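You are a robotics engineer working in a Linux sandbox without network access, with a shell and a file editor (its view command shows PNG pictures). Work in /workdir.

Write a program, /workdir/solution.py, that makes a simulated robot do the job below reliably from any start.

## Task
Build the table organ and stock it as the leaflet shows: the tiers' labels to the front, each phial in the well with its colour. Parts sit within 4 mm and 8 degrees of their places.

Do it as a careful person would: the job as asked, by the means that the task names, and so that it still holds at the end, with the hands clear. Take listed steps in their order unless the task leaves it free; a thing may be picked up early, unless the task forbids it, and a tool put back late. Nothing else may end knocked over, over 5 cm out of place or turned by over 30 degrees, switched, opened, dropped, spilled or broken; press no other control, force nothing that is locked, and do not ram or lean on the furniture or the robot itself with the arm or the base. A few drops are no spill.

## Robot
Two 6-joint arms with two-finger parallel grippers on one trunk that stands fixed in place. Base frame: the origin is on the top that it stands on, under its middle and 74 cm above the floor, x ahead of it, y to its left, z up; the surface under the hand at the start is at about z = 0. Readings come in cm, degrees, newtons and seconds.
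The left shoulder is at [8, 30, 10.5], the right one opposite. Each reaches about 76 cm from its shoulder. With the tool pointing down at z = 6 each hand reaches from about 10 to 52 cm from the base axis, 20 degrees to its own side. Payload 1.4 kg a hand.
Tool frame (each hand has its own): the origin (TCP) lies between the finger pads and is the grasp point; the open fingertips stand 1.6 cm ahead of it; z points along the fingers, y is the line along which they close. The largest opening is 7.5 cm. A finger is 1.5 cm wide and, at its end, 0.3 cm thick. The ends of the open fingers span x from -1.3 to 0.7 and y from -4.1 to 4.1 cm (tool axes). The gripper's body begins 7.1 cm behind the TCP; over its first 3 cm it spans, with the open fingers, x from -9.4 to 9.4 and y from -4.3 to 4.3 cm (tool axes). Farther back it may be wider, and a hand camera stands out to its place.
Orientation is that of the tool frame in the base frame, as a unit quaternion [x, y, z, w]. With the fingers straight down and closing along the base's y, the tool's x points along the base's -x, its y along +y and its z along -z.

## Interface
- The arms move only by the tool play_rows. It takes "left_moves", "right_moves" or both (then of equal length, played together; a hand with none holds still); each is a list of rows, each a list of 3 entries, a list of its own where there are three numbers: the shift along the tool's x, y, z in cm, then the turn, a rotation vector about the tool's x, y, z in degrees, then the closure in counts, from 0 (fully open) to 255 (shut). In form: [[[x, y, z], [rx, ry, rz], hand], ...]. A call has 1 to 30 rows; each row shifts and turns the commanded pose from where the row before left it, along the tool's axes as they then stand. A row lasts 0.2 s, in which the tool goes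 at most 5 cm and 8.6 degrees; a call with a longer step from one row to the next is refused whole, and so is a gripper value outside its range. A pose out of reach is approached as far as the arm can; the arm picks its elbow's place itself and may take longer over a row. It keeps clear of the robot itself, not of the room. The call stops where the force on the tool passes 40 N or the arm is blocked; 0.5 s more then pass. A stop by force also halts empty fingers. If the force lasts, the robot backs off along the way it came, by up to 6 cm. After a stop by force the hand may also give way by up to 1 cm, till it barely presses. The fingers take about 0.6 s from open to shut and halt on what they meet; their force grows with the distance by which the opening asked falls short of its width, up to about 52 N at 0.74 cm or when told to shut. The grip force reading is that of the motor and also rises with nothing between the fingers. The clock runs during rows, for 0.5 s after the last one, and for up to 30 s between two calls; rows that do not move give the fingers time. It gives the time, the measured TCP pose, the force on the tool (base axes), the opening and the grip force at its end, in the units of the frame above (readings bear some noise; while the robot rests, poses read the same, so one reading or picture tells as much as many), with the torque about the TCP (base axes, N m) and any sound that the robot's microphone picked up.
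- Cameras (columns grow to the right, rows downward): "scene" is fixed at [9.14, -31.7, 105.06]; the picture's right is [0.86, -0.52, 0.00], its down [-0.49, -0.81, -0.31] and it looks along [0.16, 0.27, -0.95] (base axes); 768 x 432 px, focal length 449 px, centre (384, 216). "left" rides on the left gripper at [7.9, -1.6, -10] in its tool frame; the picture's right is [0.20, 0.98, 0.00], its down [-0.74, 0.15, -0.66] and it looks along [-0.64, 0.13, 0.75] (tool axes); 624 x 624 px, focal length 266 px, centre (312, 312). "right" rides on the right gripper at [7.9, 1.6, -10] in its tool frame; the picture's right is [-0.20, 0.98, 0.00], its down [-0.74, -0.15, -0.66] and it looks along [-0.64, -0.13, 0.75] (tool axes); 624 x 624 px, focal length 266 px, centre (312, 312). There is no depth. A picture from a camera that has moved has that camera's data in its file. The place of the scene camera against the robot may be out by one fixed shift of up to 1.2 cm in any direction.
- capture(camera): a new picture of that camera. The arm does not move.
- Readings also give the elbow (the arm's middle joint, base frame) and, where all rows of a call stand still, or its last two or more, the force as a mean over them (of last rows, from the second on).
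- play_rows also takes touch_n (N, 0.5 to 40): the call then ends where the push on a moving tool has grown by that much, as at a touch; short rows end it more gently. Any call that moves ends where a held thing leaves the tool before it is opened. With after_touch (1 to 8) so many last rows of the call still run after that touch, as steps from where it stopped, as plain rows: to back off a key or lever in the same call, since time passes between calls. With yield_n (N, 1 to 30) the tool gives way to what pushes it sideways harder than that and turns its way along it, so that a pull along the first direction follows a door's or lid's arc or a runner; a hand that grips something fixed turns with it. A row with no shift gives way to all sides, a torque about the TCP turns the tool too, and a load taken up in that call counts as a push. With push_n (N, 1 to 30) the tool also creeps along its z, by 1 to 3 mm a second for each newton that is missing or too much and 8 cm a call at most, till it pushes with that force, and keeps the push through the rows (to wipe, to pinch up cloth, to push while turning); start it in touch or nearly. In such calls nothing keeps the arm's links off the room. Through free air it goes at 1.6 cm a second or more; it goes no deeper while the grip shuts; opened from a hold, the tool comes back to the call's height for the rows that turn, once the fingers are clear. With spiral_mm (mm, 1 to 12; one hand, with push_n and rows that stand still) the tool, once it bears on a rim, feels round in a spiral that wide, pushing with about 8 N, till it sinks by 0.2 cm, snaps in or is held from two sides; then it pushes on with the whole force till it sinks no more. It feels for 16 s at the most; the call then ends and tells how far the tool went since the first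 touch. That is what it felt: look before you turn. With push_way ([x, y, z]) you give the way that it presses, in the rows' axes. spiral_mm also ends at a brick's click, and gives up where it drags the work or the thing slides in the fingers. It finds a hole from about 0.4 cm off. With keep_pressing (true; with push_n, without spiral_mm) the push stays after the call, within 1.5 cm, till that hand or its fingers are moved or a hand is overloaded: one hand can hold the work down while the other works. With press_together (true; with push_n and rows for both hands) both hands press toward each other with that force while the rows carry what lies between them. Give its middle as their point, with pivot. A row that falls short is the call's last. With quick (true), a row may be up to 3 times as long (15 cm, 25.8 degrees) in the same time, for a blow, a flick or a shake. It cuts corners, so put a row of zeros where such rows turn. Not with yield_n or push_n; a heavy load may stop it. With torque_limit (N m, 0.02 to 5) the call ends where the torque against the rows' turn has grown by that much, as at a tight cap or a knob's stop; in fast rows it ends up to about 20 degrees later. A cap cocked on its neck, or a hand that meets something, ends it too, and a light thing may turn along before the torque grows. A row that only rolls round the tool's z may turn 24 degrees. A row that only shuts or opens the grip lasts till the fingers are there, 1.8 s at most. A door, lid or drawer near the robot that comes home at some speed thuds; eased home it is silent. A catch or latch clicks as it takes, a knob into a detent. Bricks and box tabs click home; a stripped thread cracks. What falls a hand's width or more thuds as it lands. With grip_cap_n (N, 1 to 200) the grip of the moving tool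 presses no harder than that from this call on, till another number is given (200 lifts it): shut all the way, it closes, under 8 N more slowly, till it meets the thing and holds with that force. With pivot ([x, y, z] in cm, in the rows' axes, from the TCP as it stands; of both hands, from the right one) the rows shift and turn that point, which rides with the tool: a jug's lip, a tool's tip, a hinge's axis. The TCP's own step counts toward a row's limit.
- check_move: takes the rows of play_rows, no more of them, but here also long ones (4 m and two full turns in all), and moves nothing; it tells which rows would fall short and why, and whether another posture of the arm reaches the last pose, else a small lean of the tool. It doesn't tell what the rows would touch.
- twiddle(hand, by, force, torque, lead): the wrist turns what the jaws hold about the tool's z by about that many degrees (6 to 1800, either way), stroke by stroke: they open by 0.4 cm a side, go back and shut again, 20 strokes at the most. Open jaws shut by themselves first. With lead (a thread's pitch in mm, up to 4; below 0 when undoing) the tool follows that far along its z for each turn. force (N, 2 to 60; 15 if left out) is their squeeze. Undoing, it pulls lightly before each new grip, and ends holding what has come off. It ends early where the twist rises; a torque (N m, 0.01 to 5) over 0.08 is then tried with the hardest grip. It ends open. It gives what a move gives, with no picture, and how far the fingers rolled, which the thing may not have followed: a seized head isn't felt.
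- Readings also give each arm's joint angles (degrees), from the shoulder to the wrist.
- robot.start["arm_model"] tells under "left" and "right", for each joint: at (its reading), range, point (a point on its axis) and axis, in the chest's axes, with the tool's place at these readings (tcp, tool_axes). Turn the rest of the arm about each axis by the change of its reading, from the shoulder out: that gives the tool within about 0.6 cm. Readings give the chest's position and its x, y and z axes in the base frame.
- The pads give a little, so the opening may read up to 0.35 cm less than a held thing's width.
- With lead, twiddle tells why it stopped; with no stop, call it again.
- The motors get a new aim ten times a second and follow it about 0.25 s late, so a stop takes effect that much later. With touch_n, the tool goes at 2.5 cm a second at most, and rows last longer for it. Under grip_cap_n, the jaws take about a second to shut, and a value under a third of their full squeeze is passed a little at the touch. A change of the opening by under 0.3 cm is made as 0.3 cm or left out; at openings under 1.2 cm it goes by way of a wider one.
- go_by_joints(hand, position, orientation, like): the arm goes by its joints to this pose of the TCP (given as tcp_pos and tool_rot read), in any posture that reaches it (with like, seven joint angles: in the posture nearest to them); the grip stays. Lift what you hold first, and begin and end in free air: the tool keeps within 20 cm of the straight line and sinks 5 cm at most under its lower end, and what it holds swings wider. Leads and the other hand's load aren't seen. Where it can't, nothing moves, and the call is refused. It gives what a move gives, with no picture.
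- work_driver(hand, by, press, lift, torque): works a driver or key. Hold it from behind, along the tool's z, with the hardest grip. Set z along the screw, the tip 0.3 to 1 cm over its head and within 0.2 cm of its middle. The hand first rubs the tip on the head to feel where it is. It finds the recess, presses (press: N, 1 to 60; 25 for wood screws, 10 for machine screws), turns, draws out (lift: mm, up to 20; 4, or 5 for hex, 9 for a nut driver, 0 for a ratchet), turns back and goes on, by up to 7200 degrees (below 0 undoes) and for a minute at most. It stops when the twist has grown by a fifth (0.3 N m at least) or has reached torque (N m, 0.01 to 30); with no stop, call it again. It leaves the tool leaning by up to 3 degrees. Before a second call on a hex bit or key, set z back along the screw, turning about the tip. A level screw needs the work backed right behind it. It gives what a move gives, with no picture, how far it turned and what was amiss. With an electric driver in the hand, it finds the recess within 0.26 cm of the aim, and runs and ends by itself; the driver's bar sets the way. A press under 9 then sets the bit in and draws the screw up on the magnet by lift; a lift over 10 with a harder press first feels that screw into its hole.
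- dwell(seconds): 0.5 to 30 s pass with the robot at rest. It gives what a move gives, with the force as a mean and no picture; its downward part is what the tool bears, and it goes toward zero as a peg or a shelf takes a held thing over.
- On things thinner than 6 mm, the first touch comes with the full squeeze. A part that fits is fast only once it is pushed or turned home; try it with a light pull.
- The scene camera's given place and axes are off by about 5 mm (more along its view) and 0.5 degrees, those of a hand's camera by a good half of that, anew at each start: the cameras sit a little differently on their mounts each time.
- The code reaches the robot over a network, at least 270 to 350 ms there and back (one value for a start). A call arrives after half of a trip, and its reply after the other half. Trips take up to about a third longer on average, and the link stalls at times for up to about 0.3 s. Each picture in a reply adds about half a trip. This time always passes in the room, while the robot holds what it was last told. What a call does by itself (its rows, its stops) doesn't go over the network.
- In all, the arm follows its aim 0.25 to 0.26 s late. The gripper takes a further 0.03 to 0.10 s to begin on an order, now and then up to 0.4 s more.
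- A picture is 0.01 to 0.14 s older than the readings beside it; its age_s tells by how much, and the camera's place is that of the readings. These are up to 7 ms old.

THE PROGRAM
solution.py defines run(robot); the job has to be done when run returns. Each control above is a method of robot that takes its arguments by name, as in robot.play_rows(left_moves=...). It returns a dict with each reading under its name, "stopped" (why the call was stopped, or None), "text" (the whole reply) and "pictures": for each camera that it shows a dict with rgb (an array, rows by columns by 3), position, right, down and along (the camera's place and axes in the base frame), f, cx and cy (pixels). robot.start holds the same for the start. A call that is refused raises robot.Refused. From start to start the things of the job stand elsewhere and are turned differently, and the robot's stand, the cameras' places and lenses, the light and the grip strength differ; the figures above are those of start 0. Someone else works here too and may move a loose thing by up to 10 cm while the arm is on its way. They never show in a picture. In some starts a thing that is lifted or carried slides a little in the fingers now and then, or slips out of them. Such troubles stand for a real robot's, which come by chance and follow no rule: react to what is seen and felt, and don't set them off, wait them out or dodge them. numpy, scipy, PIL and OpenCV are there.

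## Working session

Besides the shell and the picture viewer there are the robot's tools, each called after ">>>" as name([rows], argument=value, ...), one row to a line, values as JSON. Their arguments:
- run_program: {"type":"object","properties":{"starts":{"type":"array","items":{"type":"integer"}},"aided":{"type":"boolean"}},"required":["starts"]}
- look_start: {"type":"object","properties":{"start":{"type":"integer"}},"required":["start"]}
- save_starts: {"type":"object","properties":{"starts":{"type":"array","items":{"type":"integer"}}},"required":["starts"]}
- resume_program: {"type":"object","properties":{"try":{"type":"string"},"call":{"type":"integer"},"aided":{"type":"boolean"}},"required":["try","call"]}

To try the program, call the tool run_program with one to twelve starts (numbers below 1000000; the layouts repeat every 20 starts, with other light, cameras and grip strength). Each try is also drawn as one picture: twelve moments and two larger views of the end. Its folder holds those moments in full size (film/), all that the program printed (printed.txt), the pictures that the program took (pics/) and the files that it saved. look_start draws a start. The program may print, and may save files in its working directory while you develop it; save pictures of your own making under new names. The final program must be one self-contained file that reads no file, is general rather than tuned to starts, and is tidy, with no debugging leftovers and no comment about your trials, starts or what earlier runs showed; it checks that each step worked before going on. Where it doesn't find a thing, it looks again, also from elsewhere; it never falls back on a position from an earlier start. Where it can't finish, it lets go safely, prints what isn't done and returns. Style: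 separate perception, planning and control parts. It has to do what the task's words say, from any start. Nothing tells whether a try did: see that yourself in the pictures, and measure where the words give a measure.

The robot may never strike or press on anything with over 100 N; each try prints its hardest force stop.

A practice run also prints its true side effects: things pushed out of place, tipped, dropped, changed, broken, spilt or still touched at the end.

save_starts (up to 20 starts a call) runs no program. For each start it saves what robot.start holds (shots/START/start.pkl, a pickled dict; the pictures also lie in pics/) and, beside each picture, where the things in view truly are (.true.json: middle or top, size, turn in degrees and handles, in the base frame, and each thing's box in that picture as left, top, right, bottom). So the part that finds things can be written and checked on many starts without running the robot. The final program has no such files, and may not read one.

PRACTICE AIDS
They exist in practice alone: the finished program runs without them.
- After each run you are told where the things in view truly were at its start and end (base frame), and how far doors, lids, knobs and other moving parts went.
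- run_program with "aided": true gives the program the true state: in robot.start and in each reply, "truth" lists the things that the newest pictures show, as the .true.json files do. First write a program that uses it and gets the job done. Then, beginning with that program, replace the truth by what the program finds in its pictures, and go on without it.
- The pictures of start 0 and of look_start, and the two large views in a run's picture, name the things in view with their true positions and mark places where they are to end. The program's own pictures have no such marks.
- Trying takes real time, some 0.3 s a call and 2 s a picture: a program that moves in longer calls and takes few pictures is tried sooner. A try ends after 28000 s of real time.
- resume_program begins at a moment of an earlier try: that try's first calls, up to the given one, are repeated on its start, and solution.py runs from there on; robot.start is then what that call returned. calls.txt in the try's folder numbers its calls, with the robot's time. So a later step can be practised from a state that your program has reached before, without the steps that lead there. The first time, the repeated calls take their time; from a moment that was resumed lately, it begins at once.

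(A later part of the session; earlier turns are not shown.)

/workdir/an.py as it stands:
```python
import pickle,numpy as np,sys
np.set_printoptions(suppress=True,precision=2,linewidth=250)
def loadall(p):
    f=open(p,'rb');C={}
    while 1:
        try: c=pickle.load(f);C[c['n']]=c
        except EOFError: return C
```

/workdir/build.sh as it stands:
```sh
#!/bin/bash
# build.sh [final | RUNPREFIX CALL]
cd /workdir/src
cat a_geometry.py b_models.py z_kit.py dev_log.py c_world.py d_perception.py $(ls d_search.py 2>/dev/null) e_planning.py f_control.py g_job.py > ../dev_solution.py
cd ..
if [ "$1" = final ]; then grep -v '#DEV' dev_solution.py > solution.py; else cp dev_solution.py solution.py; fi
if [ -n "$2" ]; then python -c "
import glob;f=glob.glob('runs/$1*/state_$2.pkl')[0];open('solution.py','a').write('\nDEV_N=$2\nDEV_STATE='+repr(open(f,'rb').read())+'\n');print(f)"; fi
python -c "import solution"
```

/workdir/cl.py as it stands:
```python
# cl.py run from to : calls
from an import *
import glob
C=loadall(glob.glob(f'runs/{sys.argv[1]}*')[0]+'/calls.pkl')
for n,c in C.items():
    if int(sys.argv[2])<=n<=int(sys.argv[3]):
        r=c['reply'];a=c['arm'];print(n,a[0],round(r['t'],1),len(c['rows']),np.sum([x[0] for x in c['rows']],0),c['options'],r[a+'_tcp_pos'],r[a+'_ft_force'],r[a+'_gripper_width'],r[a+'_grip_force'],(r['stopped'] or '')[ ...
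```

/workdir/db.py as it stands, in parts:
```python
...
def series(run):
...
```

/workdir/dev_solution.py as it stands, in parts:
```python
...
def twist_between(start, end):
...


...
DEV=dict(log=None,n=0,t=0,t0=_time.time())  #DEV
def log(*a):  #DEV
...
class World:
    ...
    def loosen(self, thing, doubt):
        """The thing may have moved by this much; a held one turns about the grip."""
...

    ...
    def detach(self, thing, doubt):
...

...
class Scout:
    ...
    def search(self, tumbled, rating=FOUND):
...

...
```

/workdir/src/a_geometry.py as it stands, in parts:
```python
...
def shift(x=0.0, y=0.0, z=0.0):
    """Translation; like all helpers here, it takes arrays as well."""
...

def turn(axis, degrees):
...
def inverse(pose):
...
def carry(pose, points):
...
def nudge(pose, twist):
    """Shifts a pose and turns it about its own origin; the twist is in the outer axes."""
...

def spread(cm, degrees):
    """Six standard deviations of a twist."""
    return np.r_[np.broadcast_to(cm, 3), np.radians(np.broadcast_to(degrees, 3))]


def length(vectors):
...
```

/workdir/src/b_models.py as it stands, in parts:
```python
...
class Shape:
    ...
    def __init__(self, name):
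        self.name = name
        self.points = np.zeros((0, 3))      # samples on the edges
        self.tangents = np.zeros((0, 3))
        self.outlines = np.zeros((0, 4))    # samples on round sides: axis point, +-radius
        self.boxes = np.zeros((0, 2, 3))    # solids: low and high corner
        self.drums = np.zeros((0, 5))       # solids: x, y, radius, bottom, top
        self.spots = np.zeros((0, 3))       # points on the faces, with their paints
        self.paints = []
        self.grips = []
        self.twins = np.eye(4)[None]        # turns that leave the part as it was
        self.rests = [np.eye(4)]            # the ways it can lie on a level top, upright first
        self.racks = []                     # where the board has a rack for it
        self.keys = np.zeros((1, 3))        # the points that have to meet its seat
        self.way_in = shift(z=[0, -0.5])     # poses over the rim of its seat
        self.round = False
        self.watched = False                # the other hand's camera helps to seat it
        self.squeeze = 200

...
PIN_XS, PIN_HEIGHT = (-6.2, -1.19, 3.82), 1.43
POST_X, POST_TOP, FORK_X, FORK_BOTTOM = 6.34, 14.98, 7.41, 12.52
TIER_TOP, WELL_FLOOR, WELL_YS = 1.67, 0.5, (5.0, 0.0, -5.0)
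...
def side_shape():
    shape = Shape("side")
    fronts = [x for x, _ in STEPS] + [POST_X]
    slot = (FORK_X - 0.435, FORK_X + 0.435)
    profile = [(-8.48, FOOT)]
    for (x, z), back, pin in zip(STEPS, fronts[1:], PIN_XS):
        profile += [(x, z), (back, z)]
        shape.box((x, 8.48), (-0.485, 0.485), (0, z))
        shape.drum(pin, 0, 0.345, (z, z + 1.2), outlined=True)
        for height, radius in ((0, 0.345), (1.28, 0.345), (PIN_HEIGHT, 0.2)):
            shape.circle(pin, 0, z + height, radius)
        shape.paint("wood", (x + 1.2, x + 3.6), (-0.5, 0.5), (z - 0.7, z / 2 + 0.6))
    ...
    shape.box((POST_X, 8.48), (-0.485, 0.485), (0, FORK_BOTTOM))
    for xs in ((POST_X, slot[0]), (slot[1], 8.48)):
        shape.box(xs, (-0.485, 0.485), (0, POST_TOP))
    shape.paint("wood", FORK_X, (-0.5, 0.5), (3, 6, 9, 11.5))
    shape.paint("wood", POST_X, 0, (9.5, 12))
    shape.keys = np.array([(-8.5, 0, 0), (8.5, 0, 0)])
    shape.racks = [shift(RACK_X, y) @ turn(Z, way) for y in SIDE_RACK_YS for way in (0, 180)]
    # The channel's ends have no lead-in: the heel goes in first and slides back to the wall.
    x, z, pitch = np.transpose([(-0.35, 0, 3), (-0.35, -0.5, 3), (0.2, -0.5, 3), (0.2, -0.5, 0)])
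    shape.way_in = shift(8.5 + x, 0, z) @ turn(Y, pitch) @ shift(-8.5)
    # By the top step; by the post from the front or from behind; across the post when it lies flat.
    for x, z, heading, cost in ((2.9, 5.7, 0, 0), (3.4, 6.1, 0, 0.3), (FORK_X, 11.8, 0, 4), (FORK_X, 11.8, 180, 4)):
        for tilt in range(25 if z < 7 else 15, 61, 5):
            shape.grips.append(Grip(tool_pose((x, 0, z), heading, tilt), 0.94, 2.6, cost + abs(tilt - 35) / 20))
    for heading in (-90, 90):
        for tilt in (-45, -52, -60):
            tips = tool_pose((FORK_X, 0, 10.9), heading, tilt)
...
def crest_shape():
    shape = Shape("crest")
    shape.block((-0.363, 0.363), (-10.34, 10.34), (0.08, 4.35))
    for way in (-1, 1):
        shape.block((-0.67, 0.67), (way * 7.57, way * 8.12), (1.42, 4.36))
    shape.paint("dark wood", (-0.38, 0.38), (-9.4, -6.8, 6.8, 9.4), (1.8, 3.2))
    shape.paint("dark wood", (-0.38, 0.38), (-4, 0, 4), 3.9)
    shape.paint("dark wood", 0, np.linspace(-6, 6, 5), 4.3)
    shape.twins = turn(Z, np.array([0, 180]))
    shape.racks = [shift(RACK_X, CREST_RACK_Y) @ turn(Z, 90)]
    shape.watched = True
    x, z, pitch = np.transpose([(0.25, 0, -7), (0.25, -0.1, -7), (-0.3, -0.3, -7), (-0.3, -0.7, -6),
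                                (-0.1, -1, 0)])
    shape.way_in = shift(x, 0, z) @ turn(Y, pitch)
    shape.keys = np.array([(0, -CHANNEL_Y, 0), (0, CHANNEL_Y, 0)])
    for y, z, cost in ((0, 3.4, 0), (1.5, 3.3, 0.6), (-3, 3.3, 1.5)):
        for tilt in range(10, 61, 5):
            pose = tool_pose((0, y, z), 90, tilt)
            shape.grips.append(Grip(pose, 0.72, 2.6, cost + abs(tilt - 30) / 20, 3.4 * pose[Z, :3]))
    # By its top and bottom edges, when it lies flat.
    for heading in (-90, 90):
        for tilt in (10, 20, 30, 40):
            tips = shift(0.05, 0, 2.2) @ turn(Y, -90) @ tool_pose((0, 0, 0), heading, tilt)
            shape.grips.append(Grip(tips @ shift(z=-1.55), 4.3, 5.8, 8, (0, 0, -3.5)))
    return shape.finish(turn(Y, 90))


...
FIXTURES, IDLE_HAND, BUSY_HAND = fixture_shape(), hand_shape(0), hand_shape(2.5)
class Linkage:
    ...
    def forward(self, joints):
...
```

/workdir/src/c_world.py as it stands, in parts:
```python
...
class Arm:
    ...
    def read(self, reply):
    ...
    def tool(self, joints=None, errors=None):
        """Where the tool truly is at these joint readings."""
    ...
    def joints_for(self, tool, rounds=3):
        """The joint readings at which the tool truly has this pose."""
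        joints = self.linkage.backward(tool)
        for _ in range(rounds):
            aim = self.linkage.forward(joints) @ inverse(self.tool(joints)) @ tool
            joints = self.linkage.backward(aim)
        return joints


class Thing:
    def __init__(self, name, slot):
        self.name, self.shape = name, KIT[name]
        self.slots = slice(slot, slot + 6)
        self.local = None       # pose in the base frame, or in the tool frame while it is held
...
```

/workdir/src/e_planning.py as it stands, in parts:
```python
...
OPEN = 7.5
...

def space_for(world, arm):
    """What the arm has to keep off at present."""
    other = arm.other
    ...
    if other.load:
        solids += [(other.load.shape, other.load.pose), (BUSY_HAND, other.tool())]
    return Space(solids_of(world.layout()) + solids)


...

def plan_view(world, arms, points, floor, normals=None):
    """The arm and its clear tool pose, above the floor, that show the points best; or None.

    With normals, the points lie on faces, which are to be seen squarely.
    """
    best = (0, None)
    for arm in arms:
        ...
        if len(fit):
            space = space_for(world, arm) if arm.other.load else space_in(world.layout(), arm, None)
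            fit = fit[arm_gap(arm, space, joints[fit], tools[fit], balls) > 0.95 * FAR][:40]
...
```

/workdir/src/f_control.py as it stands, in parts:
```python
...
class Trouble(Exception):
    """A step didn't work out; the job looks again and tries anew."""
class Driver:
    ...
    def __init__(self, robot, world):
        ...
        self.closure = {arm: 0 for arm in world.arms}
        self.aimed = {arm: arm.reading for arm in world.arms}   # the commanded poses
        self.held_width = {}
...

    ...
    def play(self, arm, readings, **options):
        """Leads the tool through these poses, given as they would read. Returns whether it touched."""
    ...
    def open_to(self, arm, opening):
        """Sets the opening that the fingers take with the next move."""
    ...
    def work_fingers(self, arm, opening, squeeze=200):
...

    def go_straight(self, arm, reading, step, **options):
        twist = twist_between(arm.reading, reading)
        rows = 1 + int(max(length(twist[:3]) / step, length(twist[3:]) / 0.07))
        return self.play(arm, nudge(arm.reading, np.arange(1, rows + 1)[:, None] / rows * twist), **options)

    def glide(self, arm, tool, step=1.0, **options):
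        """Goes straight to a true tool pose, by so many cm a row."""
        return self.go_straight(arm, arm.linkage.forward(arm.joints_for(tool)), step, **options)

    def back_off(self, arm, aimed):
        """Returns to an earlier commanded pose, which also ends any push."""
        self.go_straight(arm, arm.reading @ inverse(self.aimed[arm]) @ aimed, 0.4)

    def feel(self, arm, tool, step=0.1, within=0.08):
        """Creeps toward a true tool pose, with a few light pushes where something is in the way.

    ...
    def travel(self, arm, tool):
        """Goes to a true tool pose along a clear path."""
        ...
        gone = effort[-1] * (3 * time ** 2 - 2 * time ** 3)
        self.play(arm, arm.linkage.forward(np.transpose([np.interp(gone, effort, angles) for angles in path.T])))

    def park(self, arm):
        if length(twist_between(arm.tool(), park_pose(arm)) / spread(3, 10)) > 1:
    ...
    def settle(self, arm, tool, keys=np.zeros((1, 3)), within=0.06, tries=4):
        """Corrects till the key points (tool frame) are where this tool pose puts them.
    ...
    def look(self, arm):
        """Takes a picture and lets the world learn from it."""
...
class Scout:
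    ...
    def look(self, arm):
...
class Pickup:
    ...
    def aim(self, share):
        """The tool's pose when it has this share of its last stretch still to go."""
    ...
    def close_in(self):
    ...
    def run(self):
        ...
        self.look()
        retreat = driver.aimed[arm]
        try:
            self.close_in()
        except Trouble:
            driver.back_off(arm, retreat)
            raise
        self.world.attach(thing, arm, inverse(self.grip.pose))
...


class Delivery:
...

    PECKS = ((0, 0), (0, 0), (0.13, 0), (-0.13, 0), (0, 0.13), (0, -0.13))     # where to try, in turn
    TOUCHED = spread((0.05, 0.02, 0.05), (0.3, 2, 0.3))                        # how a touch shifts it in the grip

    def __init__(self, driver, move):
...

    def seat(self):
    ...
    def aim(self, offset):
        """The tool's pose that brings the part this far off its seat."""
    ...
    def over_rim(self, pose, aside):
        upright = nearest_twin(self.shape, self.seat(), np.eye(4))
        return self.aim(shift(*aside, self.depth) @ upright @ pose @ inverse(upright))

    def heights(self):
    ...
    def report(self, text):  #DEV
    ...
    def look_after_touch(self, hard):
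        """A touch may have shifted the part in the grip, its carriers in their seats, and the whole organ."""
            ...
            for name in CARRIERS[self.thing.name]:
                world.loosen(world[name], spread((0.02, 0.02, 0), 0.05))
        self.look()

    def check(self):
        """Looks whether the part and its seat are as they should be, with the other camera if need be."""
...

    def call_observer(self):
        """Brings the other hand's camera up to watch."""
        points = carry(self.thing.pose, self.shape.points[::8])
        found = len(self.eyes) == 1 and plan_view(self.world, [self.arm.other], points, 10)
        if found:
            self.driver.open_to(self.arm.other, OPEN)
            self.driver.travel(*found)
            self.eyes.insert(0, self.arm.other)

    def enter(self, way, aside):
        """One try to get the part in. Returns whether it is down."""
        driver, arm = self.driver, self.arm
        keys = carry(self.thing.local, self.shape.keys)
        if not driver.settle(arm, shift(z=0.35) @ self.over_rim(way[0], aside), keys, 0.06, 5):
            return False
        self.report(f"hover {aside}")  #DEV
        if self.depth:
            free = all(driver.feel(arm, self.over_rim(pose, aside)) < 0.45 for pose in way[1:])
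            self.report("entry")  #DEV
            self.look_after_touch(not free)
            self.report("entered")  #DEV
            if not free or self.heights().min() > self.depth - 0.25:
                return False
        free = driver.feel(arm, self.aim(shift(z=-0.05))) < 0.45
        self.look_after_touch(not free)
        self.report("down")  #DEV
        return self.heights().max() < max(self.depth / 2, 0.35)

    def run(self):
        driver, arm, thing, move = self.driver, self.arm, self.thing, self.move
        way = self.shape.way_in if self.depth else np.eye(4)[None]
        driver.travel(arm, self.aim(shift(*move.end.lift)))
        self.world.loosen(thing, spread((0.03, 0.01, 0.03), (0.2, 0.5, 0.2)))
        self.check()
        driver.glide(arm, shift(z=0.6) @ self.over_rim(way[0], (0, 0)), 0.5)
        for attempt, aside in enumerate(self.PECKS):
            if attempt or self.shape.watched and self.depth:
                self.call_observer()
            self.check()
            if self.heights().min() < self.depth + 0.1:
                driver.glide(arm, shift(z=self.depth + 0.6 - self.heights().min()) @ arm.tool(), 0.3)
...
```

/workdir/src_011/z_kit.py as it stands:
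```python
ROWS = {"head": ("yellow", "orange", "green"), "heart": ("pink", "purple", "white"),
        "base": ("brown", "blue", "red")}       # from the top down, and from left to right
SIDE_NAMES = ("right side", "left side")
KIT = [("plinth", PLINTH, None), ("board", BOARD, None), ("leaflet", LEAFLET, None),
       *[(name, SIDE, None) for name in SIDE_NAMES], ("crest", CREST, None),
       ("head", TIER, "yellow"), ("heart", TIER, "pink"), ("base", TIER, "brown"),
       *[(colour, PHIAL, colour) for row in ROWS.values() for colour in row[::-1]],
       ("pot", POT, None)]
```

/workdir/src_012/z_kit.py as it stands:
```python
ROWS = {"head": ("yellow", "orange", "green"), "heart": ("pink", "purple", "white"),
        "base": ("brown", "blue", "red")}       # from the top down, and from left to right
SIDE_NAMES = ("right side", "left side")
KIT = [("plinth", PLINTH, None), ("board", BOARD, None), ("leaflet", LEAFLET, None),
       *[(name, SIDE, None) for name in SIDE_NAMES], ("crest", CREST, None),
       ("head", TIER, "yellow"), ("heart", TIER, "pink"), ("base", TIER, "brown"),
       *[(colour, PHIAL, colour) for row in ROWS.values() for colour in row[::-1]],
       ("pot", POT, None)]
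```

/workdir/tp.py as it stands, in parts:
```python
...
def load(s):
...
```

```bash
cd /workdir && cat > db2.py <<'EOF'
from db import *
rows=[]
for run in sorted(glob.glob('runs/016*')):
    S=series(run)
    seen={'left':False,'right':False};out={'left':[],'right':[]}
    for s in S:
        if seen[s['arm']] and not s['stopped'] and 'touch_n' not in s['opt'] and s['rows']>=5:
            out[s['arm']].append(np.r_[s['Q'][-1]-s['q'],twist_between(s['R'],s['T'])*[1,1,1,57,57,57],np.sign(s['Q'][-1]-s['Q'][-2])])
        if s['stopped']: seen[s['arm']]=True
    for a,v in out.items():
        if len(v)>5:
            v=np.array(v);print(run[-7:],a[0],len(v),'mean',v[:,:6].mean(0),'sd',v[:,:6].std(0),'dir',(v[:,:6]*v[:,12:]).mean(0),'cart',v[:,6:12].mean(0),v[:,6:12].std(0))
EOF
export OMP_NUM_THREADS=1; python db2.py; python - <<'EOF'
import pickle
C=[]
f=open('/workdir/runs/016_start43/calls.pkl','rb')
for i in range(3): c=pickle.load(f)
print(c['reply']['text'])
EOF
```

```text
start43 r 47 mean [-0.02  0.06 -0.03 -0.09  0.08  0.05] sd [0.25 0.35 0.4  0.45 0.38 0.28] dir [0.04 0.12 0.13 0.17 0.16 0.14] cart [ 0.03  0.01 -0.03 -0.05 -0.13 -0.09] [0.12 0.11 0.14 0.21 0.39 0.24]
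start45 r 51 mean [ 0.1  -0.14  0.23 -0.15  0.04  0.05] sd [0.27 0.39 0.57 0.58 0.41 0.39] dir [ 0.03 -0.   -0.03  0.19  0.23  0.18] cart [-0.02 -0.02 -0.03  0.02 -0.15  0.01] [0.19 0.09 0.12 0.27 0.37 0.29]
start56 l 22 mean [-0.39 -0.16  0.44 -0.42 -0.14 -0.41] sd [0.33 0.45 0.64 0.36 0.39 0.4 ] dir [0.12 0.   0.03 0.02 0.21 0.24] cart [ 0.08  0.19 -0.06 -0.08 -0.25 -0.02] [0.08 0.12 0.14 0.17 0.18 0.22]
start56 r 42 mean [ 0.1  -0.39  0.74 -0.63 -0.11 -0.16] sd [0.3  0.46 0.95 1.23 0.47 0.26] dir [0.15 0.01 0.22 0.14 0.02 0.13] cart [-0.1   0.01 -0.13  0.1  -0.39  0.23] [0.25 0.15 0.26 0.58 0.53 0.25]
t: 6.0
left_tcp_pos: [25.89, 32.91, 22.06]
left_tool_rot: [0.0, 0.981, 0.016, 0.194]
left_ft_force: [0.9, -0.1, 1.1]
left_torque: [0.02, -0.01, 0.03]
left_gripper_width: 7.5
left_grip_force: 0.1
left_joint angles: [-7.7, -21.7, 0.0, 99.8, 79.5, 88.8, -7.4]
left_elbow: [-1.68, 28.99, 34.99]
right_tcp_pos: [36.04, -30.1, 21.95]
right_tool_rot: [0.0, 0.985, -0.009, 0.17]
right_ft_force: [0.3, 0.1, 1.2]
right_torque: [0.02, 0.02, -0.02]
right_gripper_width: 7.5
right_grip_force: 0.2
right_joint angles: [0.4, 1.3, 0.0, 81.1, 77.9, 91.2, 0.2]
right_elbow: [8.59, -30.0, 36.9]
left joints allow a turn about the tool's z of: [120.0, -140.0]
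chest position: [-0.01, 0.01, 10.49]
chest axes: [[1.0, 0.0, 0.0], [0.0, 1.0, 0.0], [0.0, 0.0, 1.0]]
```

```bash
cd /workdir && export OMP_NUM_THREADS=1 && python ov.py 016_start40 1.3 3 118:150,250,624,624 121:150,250,624,624 133:150,250,624,624 119:150,250,624,624 122:150,250,624,624 134:150,250,624,624
```

```text
(no output)
```

View /workdir/v/a.png

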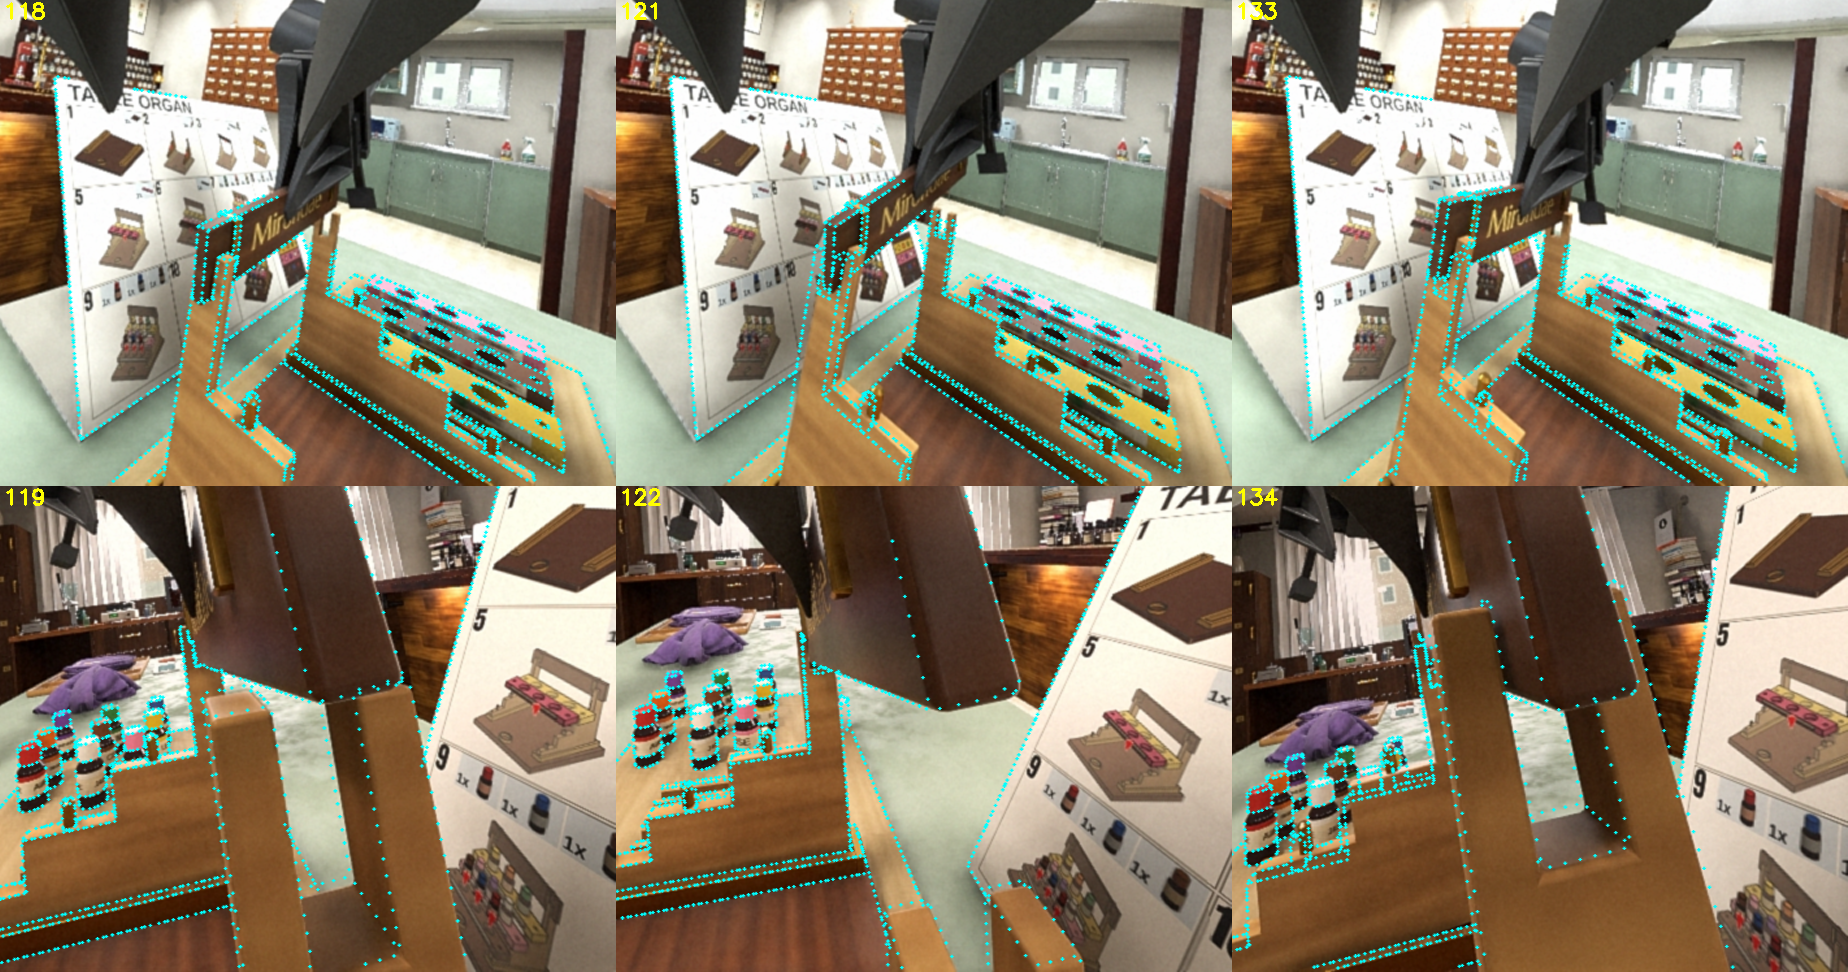

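```bash
cd /workdir && export OMP_NUM_THREADS=1 && awk '$1>=653' runs/016_start45/log.txt | cut -c1-160 | head -20; python cl.py 016_start45 660 672; python ov.py 016_start45 2 3 r664:150,150,480,560 r668:150,150,480,560 668:150,150,480,560
```

```text
653   look l [ 0.06 -0.01 -0.02] [-0.02 -0.04  0.18] 17 
653   placed [-0.08  0.    0.06] [ 0.01 -0.04 -0.03]
653 MOVE pot left 2.7 final tilt 25 t=1067
655   look l [-0.04 -0.04  0.02] [-0.09  0.05 -0.33] 4 
657   look l [0.   0.02 0.02] [ 0.01 -0.01  0.03] 3 
659   look l [-0.01  0.    0.03] [ 0.   -0.02 -0.08] 3 
664   look l [ 0.01 -0.01 -0.  ] [ 0.   -0.01  0.03] 3 
664   before grip [-0.03 -0.   -0.09]
665   width 2.69 2.7
667   SLID pot 0.64 0.71 [-0.61  0.1   3.68  1.11  5.67 -0.04]
668   look l [-0.    0.01 -0.03] [0.05 0.05 0.05] 3 pot:71/34
668   in hand [-0.89 -0.01 -3.59] [-0.12  5.75  0.08] 2.69
668 TROUBLE the pot has slid in the fingers
668 TROUBLE there is no place to set the pot down
668 TROUBLE there is no place to set the pot down
668 TROUBLE there is no place to set the pot down
668 TROUBLE there is no place to set the pot down
668 TROUBLE there is no place to set the pot down
668 TROUBLE there is no place to set the pot down
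668 TROUBLE there is no place to set the pot down
660 l 1078.7 1 [-0.01 -0.06  0.22] {} [41.11, 19.62, 6.63] [0.7, -0.6, 0.9] 4.2 0.1 
661 l 1079.7 1 [-0.14 -0.01  0.03] {} [41.31, 19.58, 6.77] [-0.6, 0.2, 0.2] 4.2 0.1 
662 l 1082.1 8 [0.03 0.05 2.82] {'touch_n': 8} [42.39, 19.29, 4.25] [0.1, -1.2, 0.9] 4.2 0.0 
663 l 1083.1 1 [0.02 0.07 0.05] {} [42.43, 19.38, 4.27] [0.3, 0.8, -0.2] 4.2 0.1 
665 l 1085.7 2 [0 0 0] {'grip_cap_n': 35} [42.46, 19.33, 4.22] [0.5, 0.1, 0.0] 2.69 33.0 
666 l 1087.3 4 [-0.61 -0.02 -1.37] {} [42.36, 19.4, 5.54] [-0.8, -0.3, -1.7] 2.69 33.9 
667 l 1088.7 3 [-0.79 -0.07 -1.48] {} [42.5, 19.34, 7.27] [-0.2, 0.0, -1.0] 2.69 33.8 
669 l 1096.3 13 [ 10.42  11.42 -20.48] {} [26.51, 32.78, 21.87] [0.8, -0.3, -1.5] 2.69 34.6 
```

View /workdir/v/a.png

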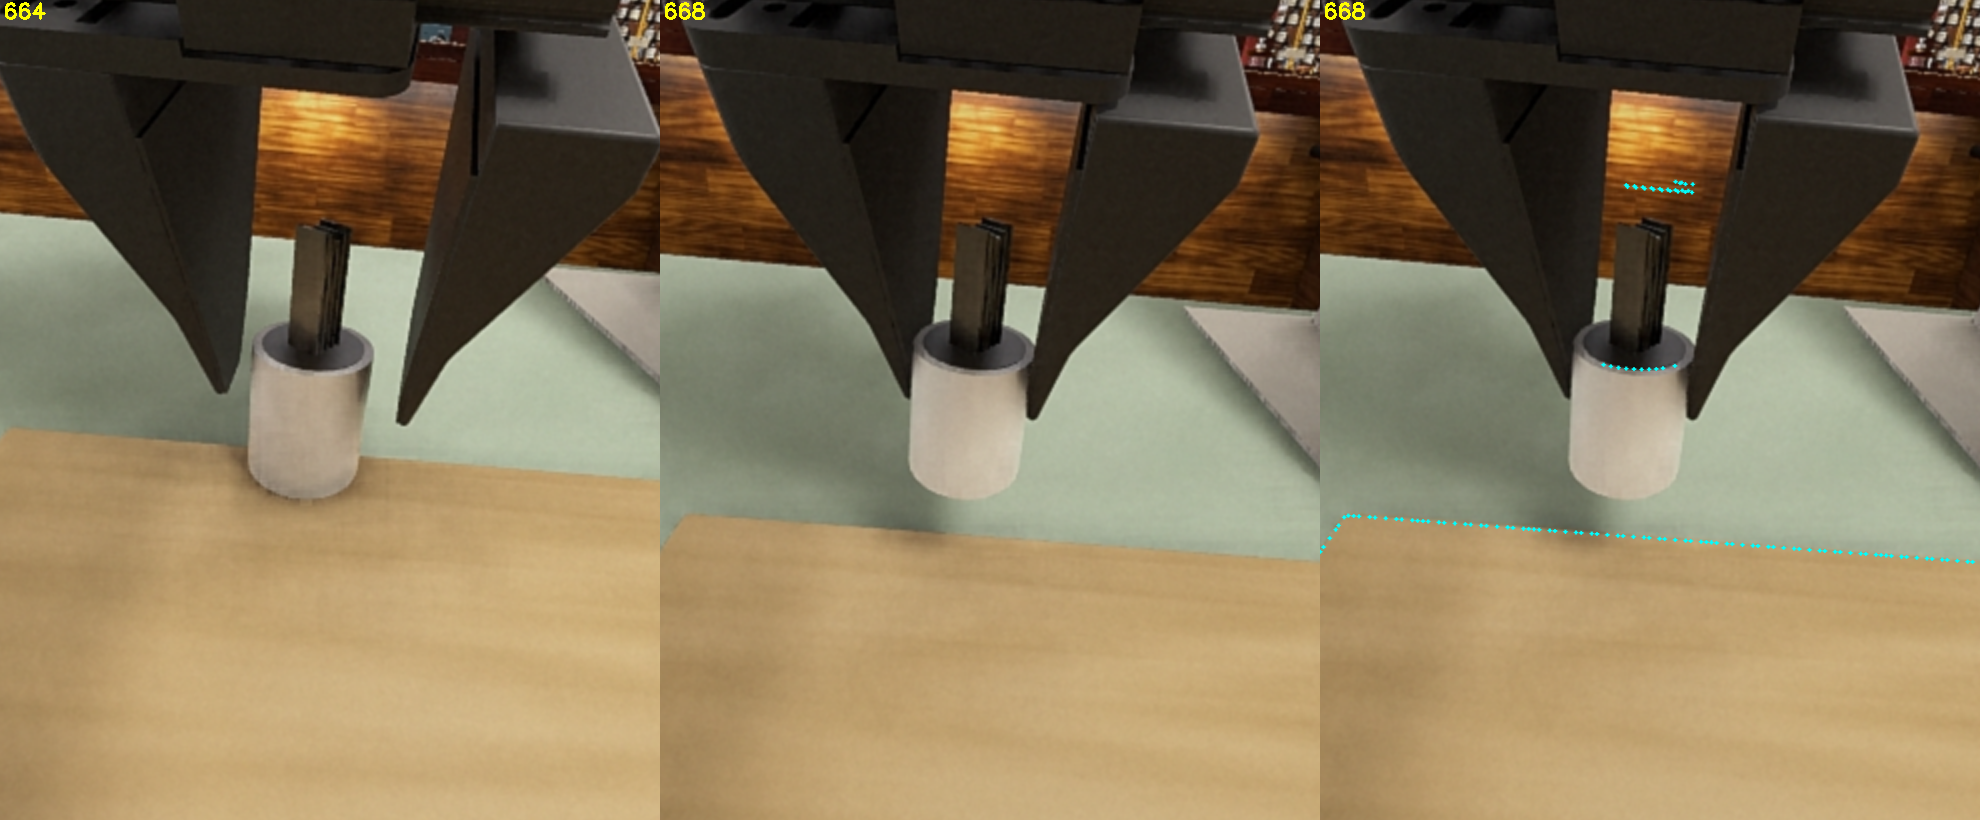

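```bash
cd /workdir && cat > es.py <<'EOF'
# es.py runs... : entry statistics
import re,sys,glob,numpy as np
D=dict(side=1.17,tier=1.43,phial=1.17,pot=.8,crest=2.46)
R={k:[] for k in D}
for pre in sys.argv[1:]:
  for f in sorted(glob.glob(f'runs/{pre}*/log.txt')):
    k=None
    for l in open(f):
        if 'MOVE' in l: k=next(k for k in D if k in l) if 'final' in l else None
        if 'SET DOWN' in l: k=None
        m=re.search(r'(entered|down) \[(.*?)\]',l)
        if m and k:
            v=np.array(m[2].split(),float).reshape(-1,3)
            if m[1]=='entered': R[k].append([f[5:-8],l.split()[0],np.round(D[k]-v[:,2],2),None])
            elif R[k]: R[k][-1][3]=v[:,2]
for k,v in R.items():
    print(k,len(v))
    if k in('phial',): v=[x for x in v if x[3] is None or x[2].min()<.35 or x[3].max()>.2]
    for x in v: print('  ',*x)
EOF
python es.py 014 016
```

```text
side 25
   014_start28 47 [0.58 0.68] [-0.03  0.15]
   014_start28 80 [0.6  0.82] [0.02 0.13]
   014_start31 87 [0.66 0.73] [-0.09  0.15]
   014_start31 122 [0.64 0.83] [-0.03  0.14]
   014_start40 51 [-2.23  0.92] [1.21 2.14]
   014_start40 74 [-0.06 -0.07] None
   014_start40 93 [ 1.1  -0.46] [0.58 1.39]
   014_start40 115 [ 0.15 -0.06] None
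   014_start40 133 [0.75 0.81] [0.38 0.29]
   014_start40 169 [0.62 0.92] [0.13 0.08]
   014_start40 201 [0.46 0.72] [0.02 0.08]
   014_start40 238 [0.45 0.68] [-0.01  0.1 ]
   016_start22 56 [0.49 0.57] [-0.11  0.11]
   016_start22 92 [0.54 0.79] [0.01 0.18]
   016_start40 49 [0.39 0.64] [-0.03  0.09]
   016_start40 80 [0.71 0.83] [0.05 0.09]
   016_start40 196 [0.53 0.75] [0.06 0.16]
   016_start43 53 [0.56 0.69] [0.03 0.04]
   016_start43 85 [0.58 0.84] [0.03 0.09]
   016_start45 50 [0.39 0.59] [-0.02  0.09]
   016_start45 84 [0.58 0.78] [0.01 0.04]
   016_start47 49 [0.59 0.69] [-0.02  0.08]
   016_start47 82 [0.47 0.71] [0.07 0.14]
   016_start56 46 [0.62 0.65] [-0.07  0.04]
   016_start56 82 [0.54 0.77] [0.04 0.09]
tier 19
   014_start28 152 [0.51 0.63] [0.02 0.01]
   014_start28 219 [0.53 0.52] [0.03 0.03]
   014_start28 250 [0.56 0.54] [0.03 0.02]
   014_start31 218 [0.5  0.52] [ 0.09 -0.02]
   014_start31 248 [0.46 0.43] [0.04 0.05]
   014_start31 280 [0.56 0.55] [0.04 0.03]
   014_start40 317 [0.73 0.15] [0.03 0.31]
   016_start43 183 [0.49 0.53] [0.17 0.14]
   016_start43 213 [0.49 0.51] [0.03 0.04]
   016_start43 243 [0.45 0.44] [0.02 0.02]
   016_start45 292 [0.57 0.62] [-0.01  0.07]
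   016_start45 350 [0.45 0.47] [0.03 0.03]
   016_start45 379 [0.45 0.45] [0.04 0.06]
   016_start47 155 [0.57 0.55] [ 0.03 -0.02]
   016_start47 184 [0.49 0.56] [0.03 0.05]
   016_start47 215 [0.47 0.43] [0.02 0.03]
   016_start56 163 [0.61 0.61] [0.02 0.02]
   016_start56 195 [0.56 0.5 ] [0.04 0.02]
   016_start56 224 [0.7  0.63] [0.03 0.05]
phial 55
   016_start47 418 [-0.08] None
pot 12
   014_start28 597 [0.55] [0.05]
   014_start28 631 [0.55] [0.16]
   014_start28 661 [0.48] [0.16]
   014_start28 691 [0.6] [0.21]
   014_start28 725 [-0.27] None
   014_start28 734 [0.58] [0.15]
   014_start31 637 [0.5] [0.07]
   014_start31 666 [-0.28] None
   014_start31 678 [0.48] [0.14]
   016_start43 545 [0.48] [0.05]
   016_start47 516 [0.56] [0.06]
   016_start56 651 [0.6] [0.06]
crest 19
   014_start28 120 [0.94 2.27] [0.   0.07]
   014_start31 169 [1.44 0.36] [0.16 2.5 ]
   014_start31 190 [1.13 1.03] [ 0.01 -0.03]
   014_start40 280 [1.1  1.15] [ 0.03 -0.03]
   016_start22 213 [-0.08  1.98] [2.55 0.18]
   016_start22 239 [0.68 0.31] [0.17 2.11]
   016_start40 116 [-0.05  2.33] [2.46 0.01]
   016_start40 134 [1.06 1.14] [0.44 1.22]
   016_start43 126 [1.07 1.05] [-0.08 -0.03]
   016_start45 123 [ 0.   -0.13] None
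   016_start45 135 [-0.04 -0.17] None
   016_start45 148 [-0.07 -0.2 ] None
   016_start45 162 [-0.01 -0.13] None
   016_start45 177 [-0.04 -0.15] None
   016_start45 189 [-0.02 -0.1 ] None
   016_start45 237 [-0.11  1.07] [2.31 1.2 ]
   016_start45 260 [1.08 0.98] [-0.2   0.08]
   016_start47 124 [0.89 2.66] [-0.02 -0.24]
   016_start56 124 [0.88 2.11] [ 1.19 -0.08]
```

```bash
cd /workdir && cp -r src src_016 && python - <<'EOF'
import re
def sub(f,a,b,n=1):
    s=open('src/'+f).read();assert s.count(a)==n,(f,a,s.count(a));open('src/'+f,'w').write(s.replace(a,b))
# models
sub('b_models.py','''        self.way_in = shift(z=[0, -0.5])     # poses over the rim of its seat
        self.round = False
        self.watched = False                # the other hand's camera helps to seat it
''','''        self.way_in = shift(z=[0.35, -0.5])  # poses from the rim of its seat; the first is in free air
        self.round = False
        self.delicate = False               # its seat gives way: no pushing, and the other hand watches
''')
sub('b_models.py',"[(-0.35, 0, 3), (-0.35, -0.5, 3)","[(-0.35, 0.35, 3), (-0.35, -0.5, 3)")
sub('b_models.py','''    shape.watched = True
    x, z, pitch = np.transpose([(0.25, 0, -7), (0.25, -0.1, -7), (-0.3, -0.3, -7), (-0.3, -0.7, -6),
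                                (-0.1, -1, 0)])
    shape.way_in = shift(x, 0, z) @ turn(Y, pitch)
''','''    shape.delicate = True
    # Leaning forward, it dips its front edge into the forks and up to their front prongs, and rises along them.
    lean, gap, dip = np.transpose([(30, 0.6, 0.24), (30, -0.35, 0.24), (15, -0.35, 0.33), (6, -0.3, 0.45),
                                   (0, -0.05, 0.7)])
    shape.way_in = shift(-SLOT / 2) @ turn(Y, -lean) @ shift(gap + 0.363, 0, -dip)
''')
sub('b_models.py',"FORK_X, FORK_BOTTOM = 6.34, 14.98, 7.41, 12.52","FORK_X, FORK_BOTTOM, SLOT = 6.34, 14.98, 7.41, 12.52, 0.87")
sub('b_models.py',"slot = (FORK_X - 0.435, FORK_X + 0.435)","slot = (FORK_X - SLOT / 2, FORK_X + SLOT / 2)")
# planning
sub('e_planning.py','''def plan_view(world, arms, points, floor, normals=None):
    """The arm and its clear tool pose, above the floor, that show the points best; or None.

    With normals, the points lie on faces, which are to be seen squarely.
    """''','''def plan_view(world, arms, points, floor, normals=None, busy=()):
    """The arm and its clear tool pose, above the floor, that show the points best; or None.

    With normals, the points lie on faces, which are to be seen squarely. Busy are poses
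    that the other hand is going to take.
    """''')
sub('e_planning.py',"space = space_for(world, arm) if arm.other.load else","space = space_for(world, arm, busy) if arm.other.load else")
sub('e_planning.py','''def space_for(world, arm):''','''def space_for(world, arm, busy=()):''')
sub('e_planning.py',"(BUSY_HAND, other.tool())]","*((BUSY_HAND, tool) for tool in (other.tool(), *busy))]")
# control
sub('f_control.py',"self.aimed = {arm: arm.reading for arm in world.arms}   # the commanded poses","self.aimed = {arm: arm.reading for arm in world.arms}   # what the commands would give in free air")
sub('f_control.py','''    def go_straight(self, arm, reading, step, **options):
        twist = twist_between(arm.reading, reading)
        rows = 1 + int(max(length(twist[:3]) / step, length(twist[3:]) / 0.07))
        return self.play(arm, nudge(arm.reading, np.arange(1, rows + 1)[:, None] / rows * twist), **options)

    def glide(self, arm, tool, step=1.0, **options):
        """Goes straight to a true tool pose, by so many cm a row."""
        return self.go_straight(arm, arm.linkage.forward(arm.joints_for(tool)), step, **options)

    def back_off(self, arm, aimed):
        """Returns to an earlier commanded pose, which also ends any push."""
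        self.go_straight(arm, arm.reading @ inverse(self.aimed[arm]) @ aimed, 0.4)
''','''    def glide(self, arm, tool, step=1.0, **options):
        """Goes straight to a true tool pose, by so many cm a row; a push that is on adds to it."""
        return self.play(arm, straight(arm.reading, arm.reading_for(tool), step), **options)

    def lead(self, arm, tools, step, **options):
        """Leads the command through these true tool poses, whether or not the hand follows; no push is left over."""
        stops = [self.aimed[arm], *arm.reading_for(np.array(tools))]
        path = np.concatenate([straight(start, end, step) for start, end in zip(stops, stops[1:])])
        return self.play(arm, arm.reading @ inverse(stops[0]) @ path, **options)
''')
sub('f_control.py','''        self.play(arm, arm.linkage.forward(np.transpose([np.interp(gone, effort, angles) for angles in path.T])))
''','''        self.play(arm, arm.linkage.forward(np.transpose([np.interp(gone, effort, angles) for angles in path.T])))
        self.aimed[arm] = arm.reading
''')
sub('a_geometry.py','''def spread(cm''','''def straight(start, end, step):
    """Poses along the straight way from start to end, at most so many cm and four degrees apart."""
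    twist = twist_between(start, end)
    count = 1 + int(max(length(twist[:3]) / step, length(twist[3:]) / 0.07))
    return nudge(start, np.arange(1, count + 1)[:, None] / count * twist)


def spread(cm''')
sub('c_world.py','''        return joints


class Thing''','''        return joints

    def reading_for(self, tool):
        return self.linkage.forward(self.joints_for(tool))


class Thing''')
sub('f_control.py','''        retreat = driver.aimed[arm]
        try:
            self.close_in()
        except Trouble:
            driver.back_off(arm, retreat)
            raise''','''        retreat = arm.tool()
        try:
            self.close_in()
        except Trouble:
            driver.lead(arm, [retreat], 0.4)
            raise''')
s=open('src/f_control.py').read()
i=s.index('    def call_observer(self):')
s=s[:i]+'''    def call_observer(self):
        """Brings the other hand's camera up to watch."""
        points = carry(self.thing.pose, self.shape.points[::8])
        found = len(self.eyes) == 1 and plan_view(self.world, [self.arm.other], points, 10, busy=[self.aim(shift())])
        if found:
            self.driver.open_to(self.arm.other, OPEN)
            self.driver.travel(*found)
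            self.eyes.insert(0, self.arm.other)

    def enter(self, way, aside):
        """One try to get the part in. Returns whether it is down."""
        driver, arm = self.driver, self.arm
        tools = self.over_rim(way, aside)
        seated = self.aim(shift(z=-0.05))
        if not driver.settle(arm, tools[0], carry(self.thing.local, self.shape.keys), 0.06, 5):
            return False
        driver.aimed[arm] = arm.reading
        self.report(f"hover {aside}")  #DEV
        if self.depth:
            if self.shape.delicate:
                driver.lead(arm, tools[1:2], 0.12, touch_n=8); self.report("swept")  #DEV
                free = not driver.lead(arm, tools[1:], 0.12, touch_n=8)
            else:
                free = all(driver.feel(arm, tool) < 0.45 for tool in tools[1:])
            self.report("entry")  #DEV
            self.look_after_touch(not free)
            self.report("entered")  #DEV
            if self.heights().max() > self.depth - 0.2:
                return False
        free = driver.feel(arm, self.aim(shift(z=-0.05))) < 0.45
        self.look_after_touch(not free)
        self.report("down")  #DEV
        return self.heights().max() < np.clip(self.depth / 2, 0.35, 0.6)

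    def draw_out(self, seated):
        """Draws the part straight up till it is clear of the rim, with the tool as it would be in the seat."""
        above, rise = (self.arm.tool() - seated)[Z, 3], max(self.depth + 0.7 - self.heights().min(), 0.4)
        self.driver.lead(self.arm, shift(z=above + np.array([0.3, rise])) @ seated, 0.3)

    def run(self):
        driver, arm, thing, move = self.driver, self.arm, self.thing, self.move
        way = self.shape.way_in if self.depth else shift(z=[0.35])
        driver.travel(arm, self.aim(shift(*move.end.lift)))
        self.world.loosen(thing, spread((0.03, 0.01, 0.03), (0.2, 0.5, 0.2)))
        self.check()
        loops = globals().get('DEV_LOOP', 0) * (self.depth > 0)  #DEV
        if loops: self.PECKS = ((0, 0, 0),) * loops + self.PECKS  #DEV
        for attempt, aside in enumerate(self.PECKS):
            driver.glide(arm, shift(z=0.3) @ self.over_rim(way[0], aside), 0.5)
            if attempt or self.shape.delicate and self.depth:
                self.call_observer()
            self.check()
            seated = self.aim(shift())
            if attempt < loops: log("RESULT", self.enter(way, aside)); self.draw_out(seated); self.check(); continue  #DEV
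            if self.enter(way, aside):
                break
            self.draw_out(seated)
            self.check()
        else:
            raise Trouble(f"the {thing.name} doesn't go in")
        self.world.detach(thing, spread((0.12, 0.12, 0.06), 1.2))
        driver.work_fingers(arm, move.grip.opening)
        driver.glide(arm, arm.tool() @ shift(*move.grip.away), 0.6)
        self.look()
        if move.final:  #DEV
            miss = twist_between(self.seat(), thing.pose)  #DEV
            log("  placed", miss[:3], np.degrees(miss[3:]))  #DEV
        if loops: raise SystemExit  #DEV


'''
s=s.replace("        seated = self.aim(shift(z=-0.05))\n","")
open('src/f_control.py','w').write(s)
sub('f_control.py','''    PECKS = ((0, 0), (0, 0), (0.13, 0), (-0.13, 0), (0, 0.13), (0, -0.13))     # where to try, in turn
    TOUCHED = spread((0.05, 0.02, 0.05), (0.3, 2, 0.3))                        # how a touch shifts it in the grip
''','''    # Where to try, in turn; and how a touch may shift the part in the grip.
    PECKS = ((0, 0, 0), (0, 0, 0), (0.13, 0, -0.05), (-0.13, 0, 0.05), (0, 0.13, 0), (0, -0.13, 0))
    TOUCHED = spread((0.05, 0.02, 0.05), (0.3, 2, 0.3))
''')
sub('f_control.py',"return self.aim(shift(*aside, self.depth) @ upright","return self.aim(shift(*aside) @ shift(z=self.depth) @ upright")
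sub('f_control.py',"world.loosen(world[name], spread((0.02, 0.02, 0), 0.05))","world.loosen(world[name], spread((0.02, 0.02, 0), (0.05 + 0.3 * self.shape.delicate, 0.05, 0.05)))")
EOF
./build.sh && export OMP_NUM_THREADS=1 && python mock.py v=1 0 2 5 | grep -v phial; ls runs/016_start40/ runs/016_start45/ runs/016_start22 | head -80
```

```text
== 0 The organ is built and stocked.
  cpu 6s sim 638s calls 442 gap 0.47
    MOVE right side right 0.94 final tilt 45 t=33
    MOVE left side left 0.94 final tilt 35 t=69
    MOVE crest right 0.72 final tilt 45 t=107
    MOVE head tier right 0.8 final tilt 15 t=152
    MOVE heart tier right 2.1 final tilt 20 t=191
    MOVE base tier right 2.1 final tilt 20 t=230
    MOVE pot left 2.7 final tilt 25 t=589
== 2 The organ is built and stocked.
  cpu 7s sim 628s calls 438 gap 0.44
    MOVE right side right 0.94 final tilt 45 t=33
    MOVE left side right 0.94 final tilt 35 t=69
    MOVE crest right 0.72 final tilt 45 t=103
    MOVE head tier right 0.8 final tilt 15 t=144
    MOVE heart tier right 2.1 final tilt 20 t=183
    MOVE base tier right 2.1 final tilt 20 t=221
    MOVE pot left 2.7 final tilt 30 t=581
== 5 The organ is built and stocked.
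  cpu 7s sim 665s calls 462 gap 0.23
    MOVE right side right 0.94 final tilt 45 t=33
    MOVE left side right 0.94 final tilt 35 t=68
    MOVE crest right 0.72 final tilt 40 t=103
    MOVE head tier right 0.8 final tilt 10 t=147
    MOVE heart tier right 4.55 [ 23.19 -61.94   0.  ] tilt 10 t=187
    MOVE heart tier right 2.1 final tilt 20 t=221
    MOVE base tier right 2.1 final tilt 20 t=256
    MOVE pot left 2.7 final tilt 20 t=614
runs/016_start22:
calls.pkl
calls.txt
film
film.png
log.txt
looks.pkl
pics
printed.txt
solution.py
state_125.pkl
state_153.pkl
state_180.pkl
state_21.pkl
state_27.pkl
state_62.pkl
state_99.pkl

runs/016_start40/:
calls.pkl
calls.txt
film
film.png
log.txt
looks.pkl
pics
printed.txt
solution.py
state_144.pkl
state_152.pkl
state_158.pkl
state_168.pkl
state_21.pkl
state_226.pkl
state_297.pkl
state_301.pkl
state_331.pkl
state_337.pkl
state_349.pkl
state_54.pkl
state_86.pkl

runs/016_start45/:
calls.pkl
calls.txt
film
film.png
log.txt
looks.pkl
pics
printed.txt
solution.py
state_206.pkl
state_21.pkl
state_267.pkl
state_297.pkl
state_324.pkl
state_356.pkl
state_384.pkl
state_415.pkl
state_445.pkl
state_472.pkl
state_501.pkl
state_534.pkl
state_56.pkl
state_560.pkl
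state_592.pkl
state_626.pkl
state_653.pkl
state_90.pkl
state_95.pkl
```

```bash
cd /workdir && sed -n 84,88p runs/016_start40/calls.txt | cut -c1-150; ./build.sh 016_start40 86 && echo "DEV_LOOP=8" >> solution.py
```

```text
84 172.7 s play_rows
85 175.5 s play_rows
86 175.8 s capture
87 180.4 s play_rows
88 182.9 s play_rows
runs/016_start40/state_86.pkl
```

>>> resume_program(try="016_start40", call=86)

```text
start 40: the program ran to its end; ended at 473 s after 182 calls; force stops 0; side effects: none; picture: runs/017_start40/film.png
truly, at the start (base frame, cm): stepped organ side middle [34.5, 5.5, 8.7], turned -90.0 degrees; stepped organ side middle [34.5, 10.0, 8.7], turned -90.0 degrees; organ crest board middle [34.5, -23.5, 3.4], turned 0.0 degrees; base note tier middle [34.5, -37.3, 2.1], turned -180.0 degrees; brown capped phial middle [31.2, 22.0, 4.2], turned -90.0 degrees; blue capped phial middle [37.4, 28.0, 4.2], turned -90.0 degrees; red capped phial middle [24.8, 17.9, 4.2], turned -90.0 degrees; heart note tier middle [34.5, -45.1, 2.1], turned -180.0 degrees; pink capped phial middle [35.7, 16.6, 4.2], turned -45.0 degrees; purple capped phial middle [24.5, 29.3, 4.2], turned 31.0 degrees; white capped phial middle [31.2, 16.0, 4.2], turned -90.0 degrees; head note tier middle [34.5, -29.5, 2.1], turned -180.0 degrees; yellow capped phial middle [37.4, 22.0, 4.2], turned -90.0 degrees; orange capped phial middle [25.0, 22.0, 4.2], turned -90.0 degrees; green capped phial middle [31.2, 28.0, 4.2], turned -90.0 degrees; china blotter pot middle [46.3, 20.1, 4.3], turned 162.0 degrees
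truly, at the end (base frame, cm): stepped organ side middle [35.6, -17.8, 10.3], turned -90.0 degrees; stepped organ side middle [35.4, -0.2, 10.3], turned -90.0 degrees; organ crest board middle [42.9, -8.9, 17.5], turned 91.0 degrees; base note tier middle [34.5, -37.3, 2.1], turned -180.0 degrees; brown capped phial middle [31.2, 22.0, 4.2], turned -90.0 degrees; blue capped phial middle [37.4, 28.0, 4.2], turned -90.0 degrees; red capped phial middle [24.8, 17.9, 4.2], turned -90.0 degrees; heart note tier middle [34.5, -45.1, 2.1], turned -180.0 degrees; pink capped phial middle [35.7, 16.6, 4.2], turned -45.0 degrees; purple capped phial middle [24.5, 29.3, 4.2], turned 31.0 degrees; white capped phial middle [31.2, 16.0, 4.2], turned -90.0 degrees; head note tier middle [34.5, -29.5, 2.1], turned -180.0 degrees; yellow capped phial middle [37.4, 22.0, 4.2], turned -90.0 degrees; orange capped phial middle [25.0, 22.0, 4.2], turned -90.0 degrees; green capped phial middle [31.2, 28.0, 4.2], turned -90.0 degrees; table organ plinth middle [33.5, -9.0, 2.6], turned -90.0 degrees
```

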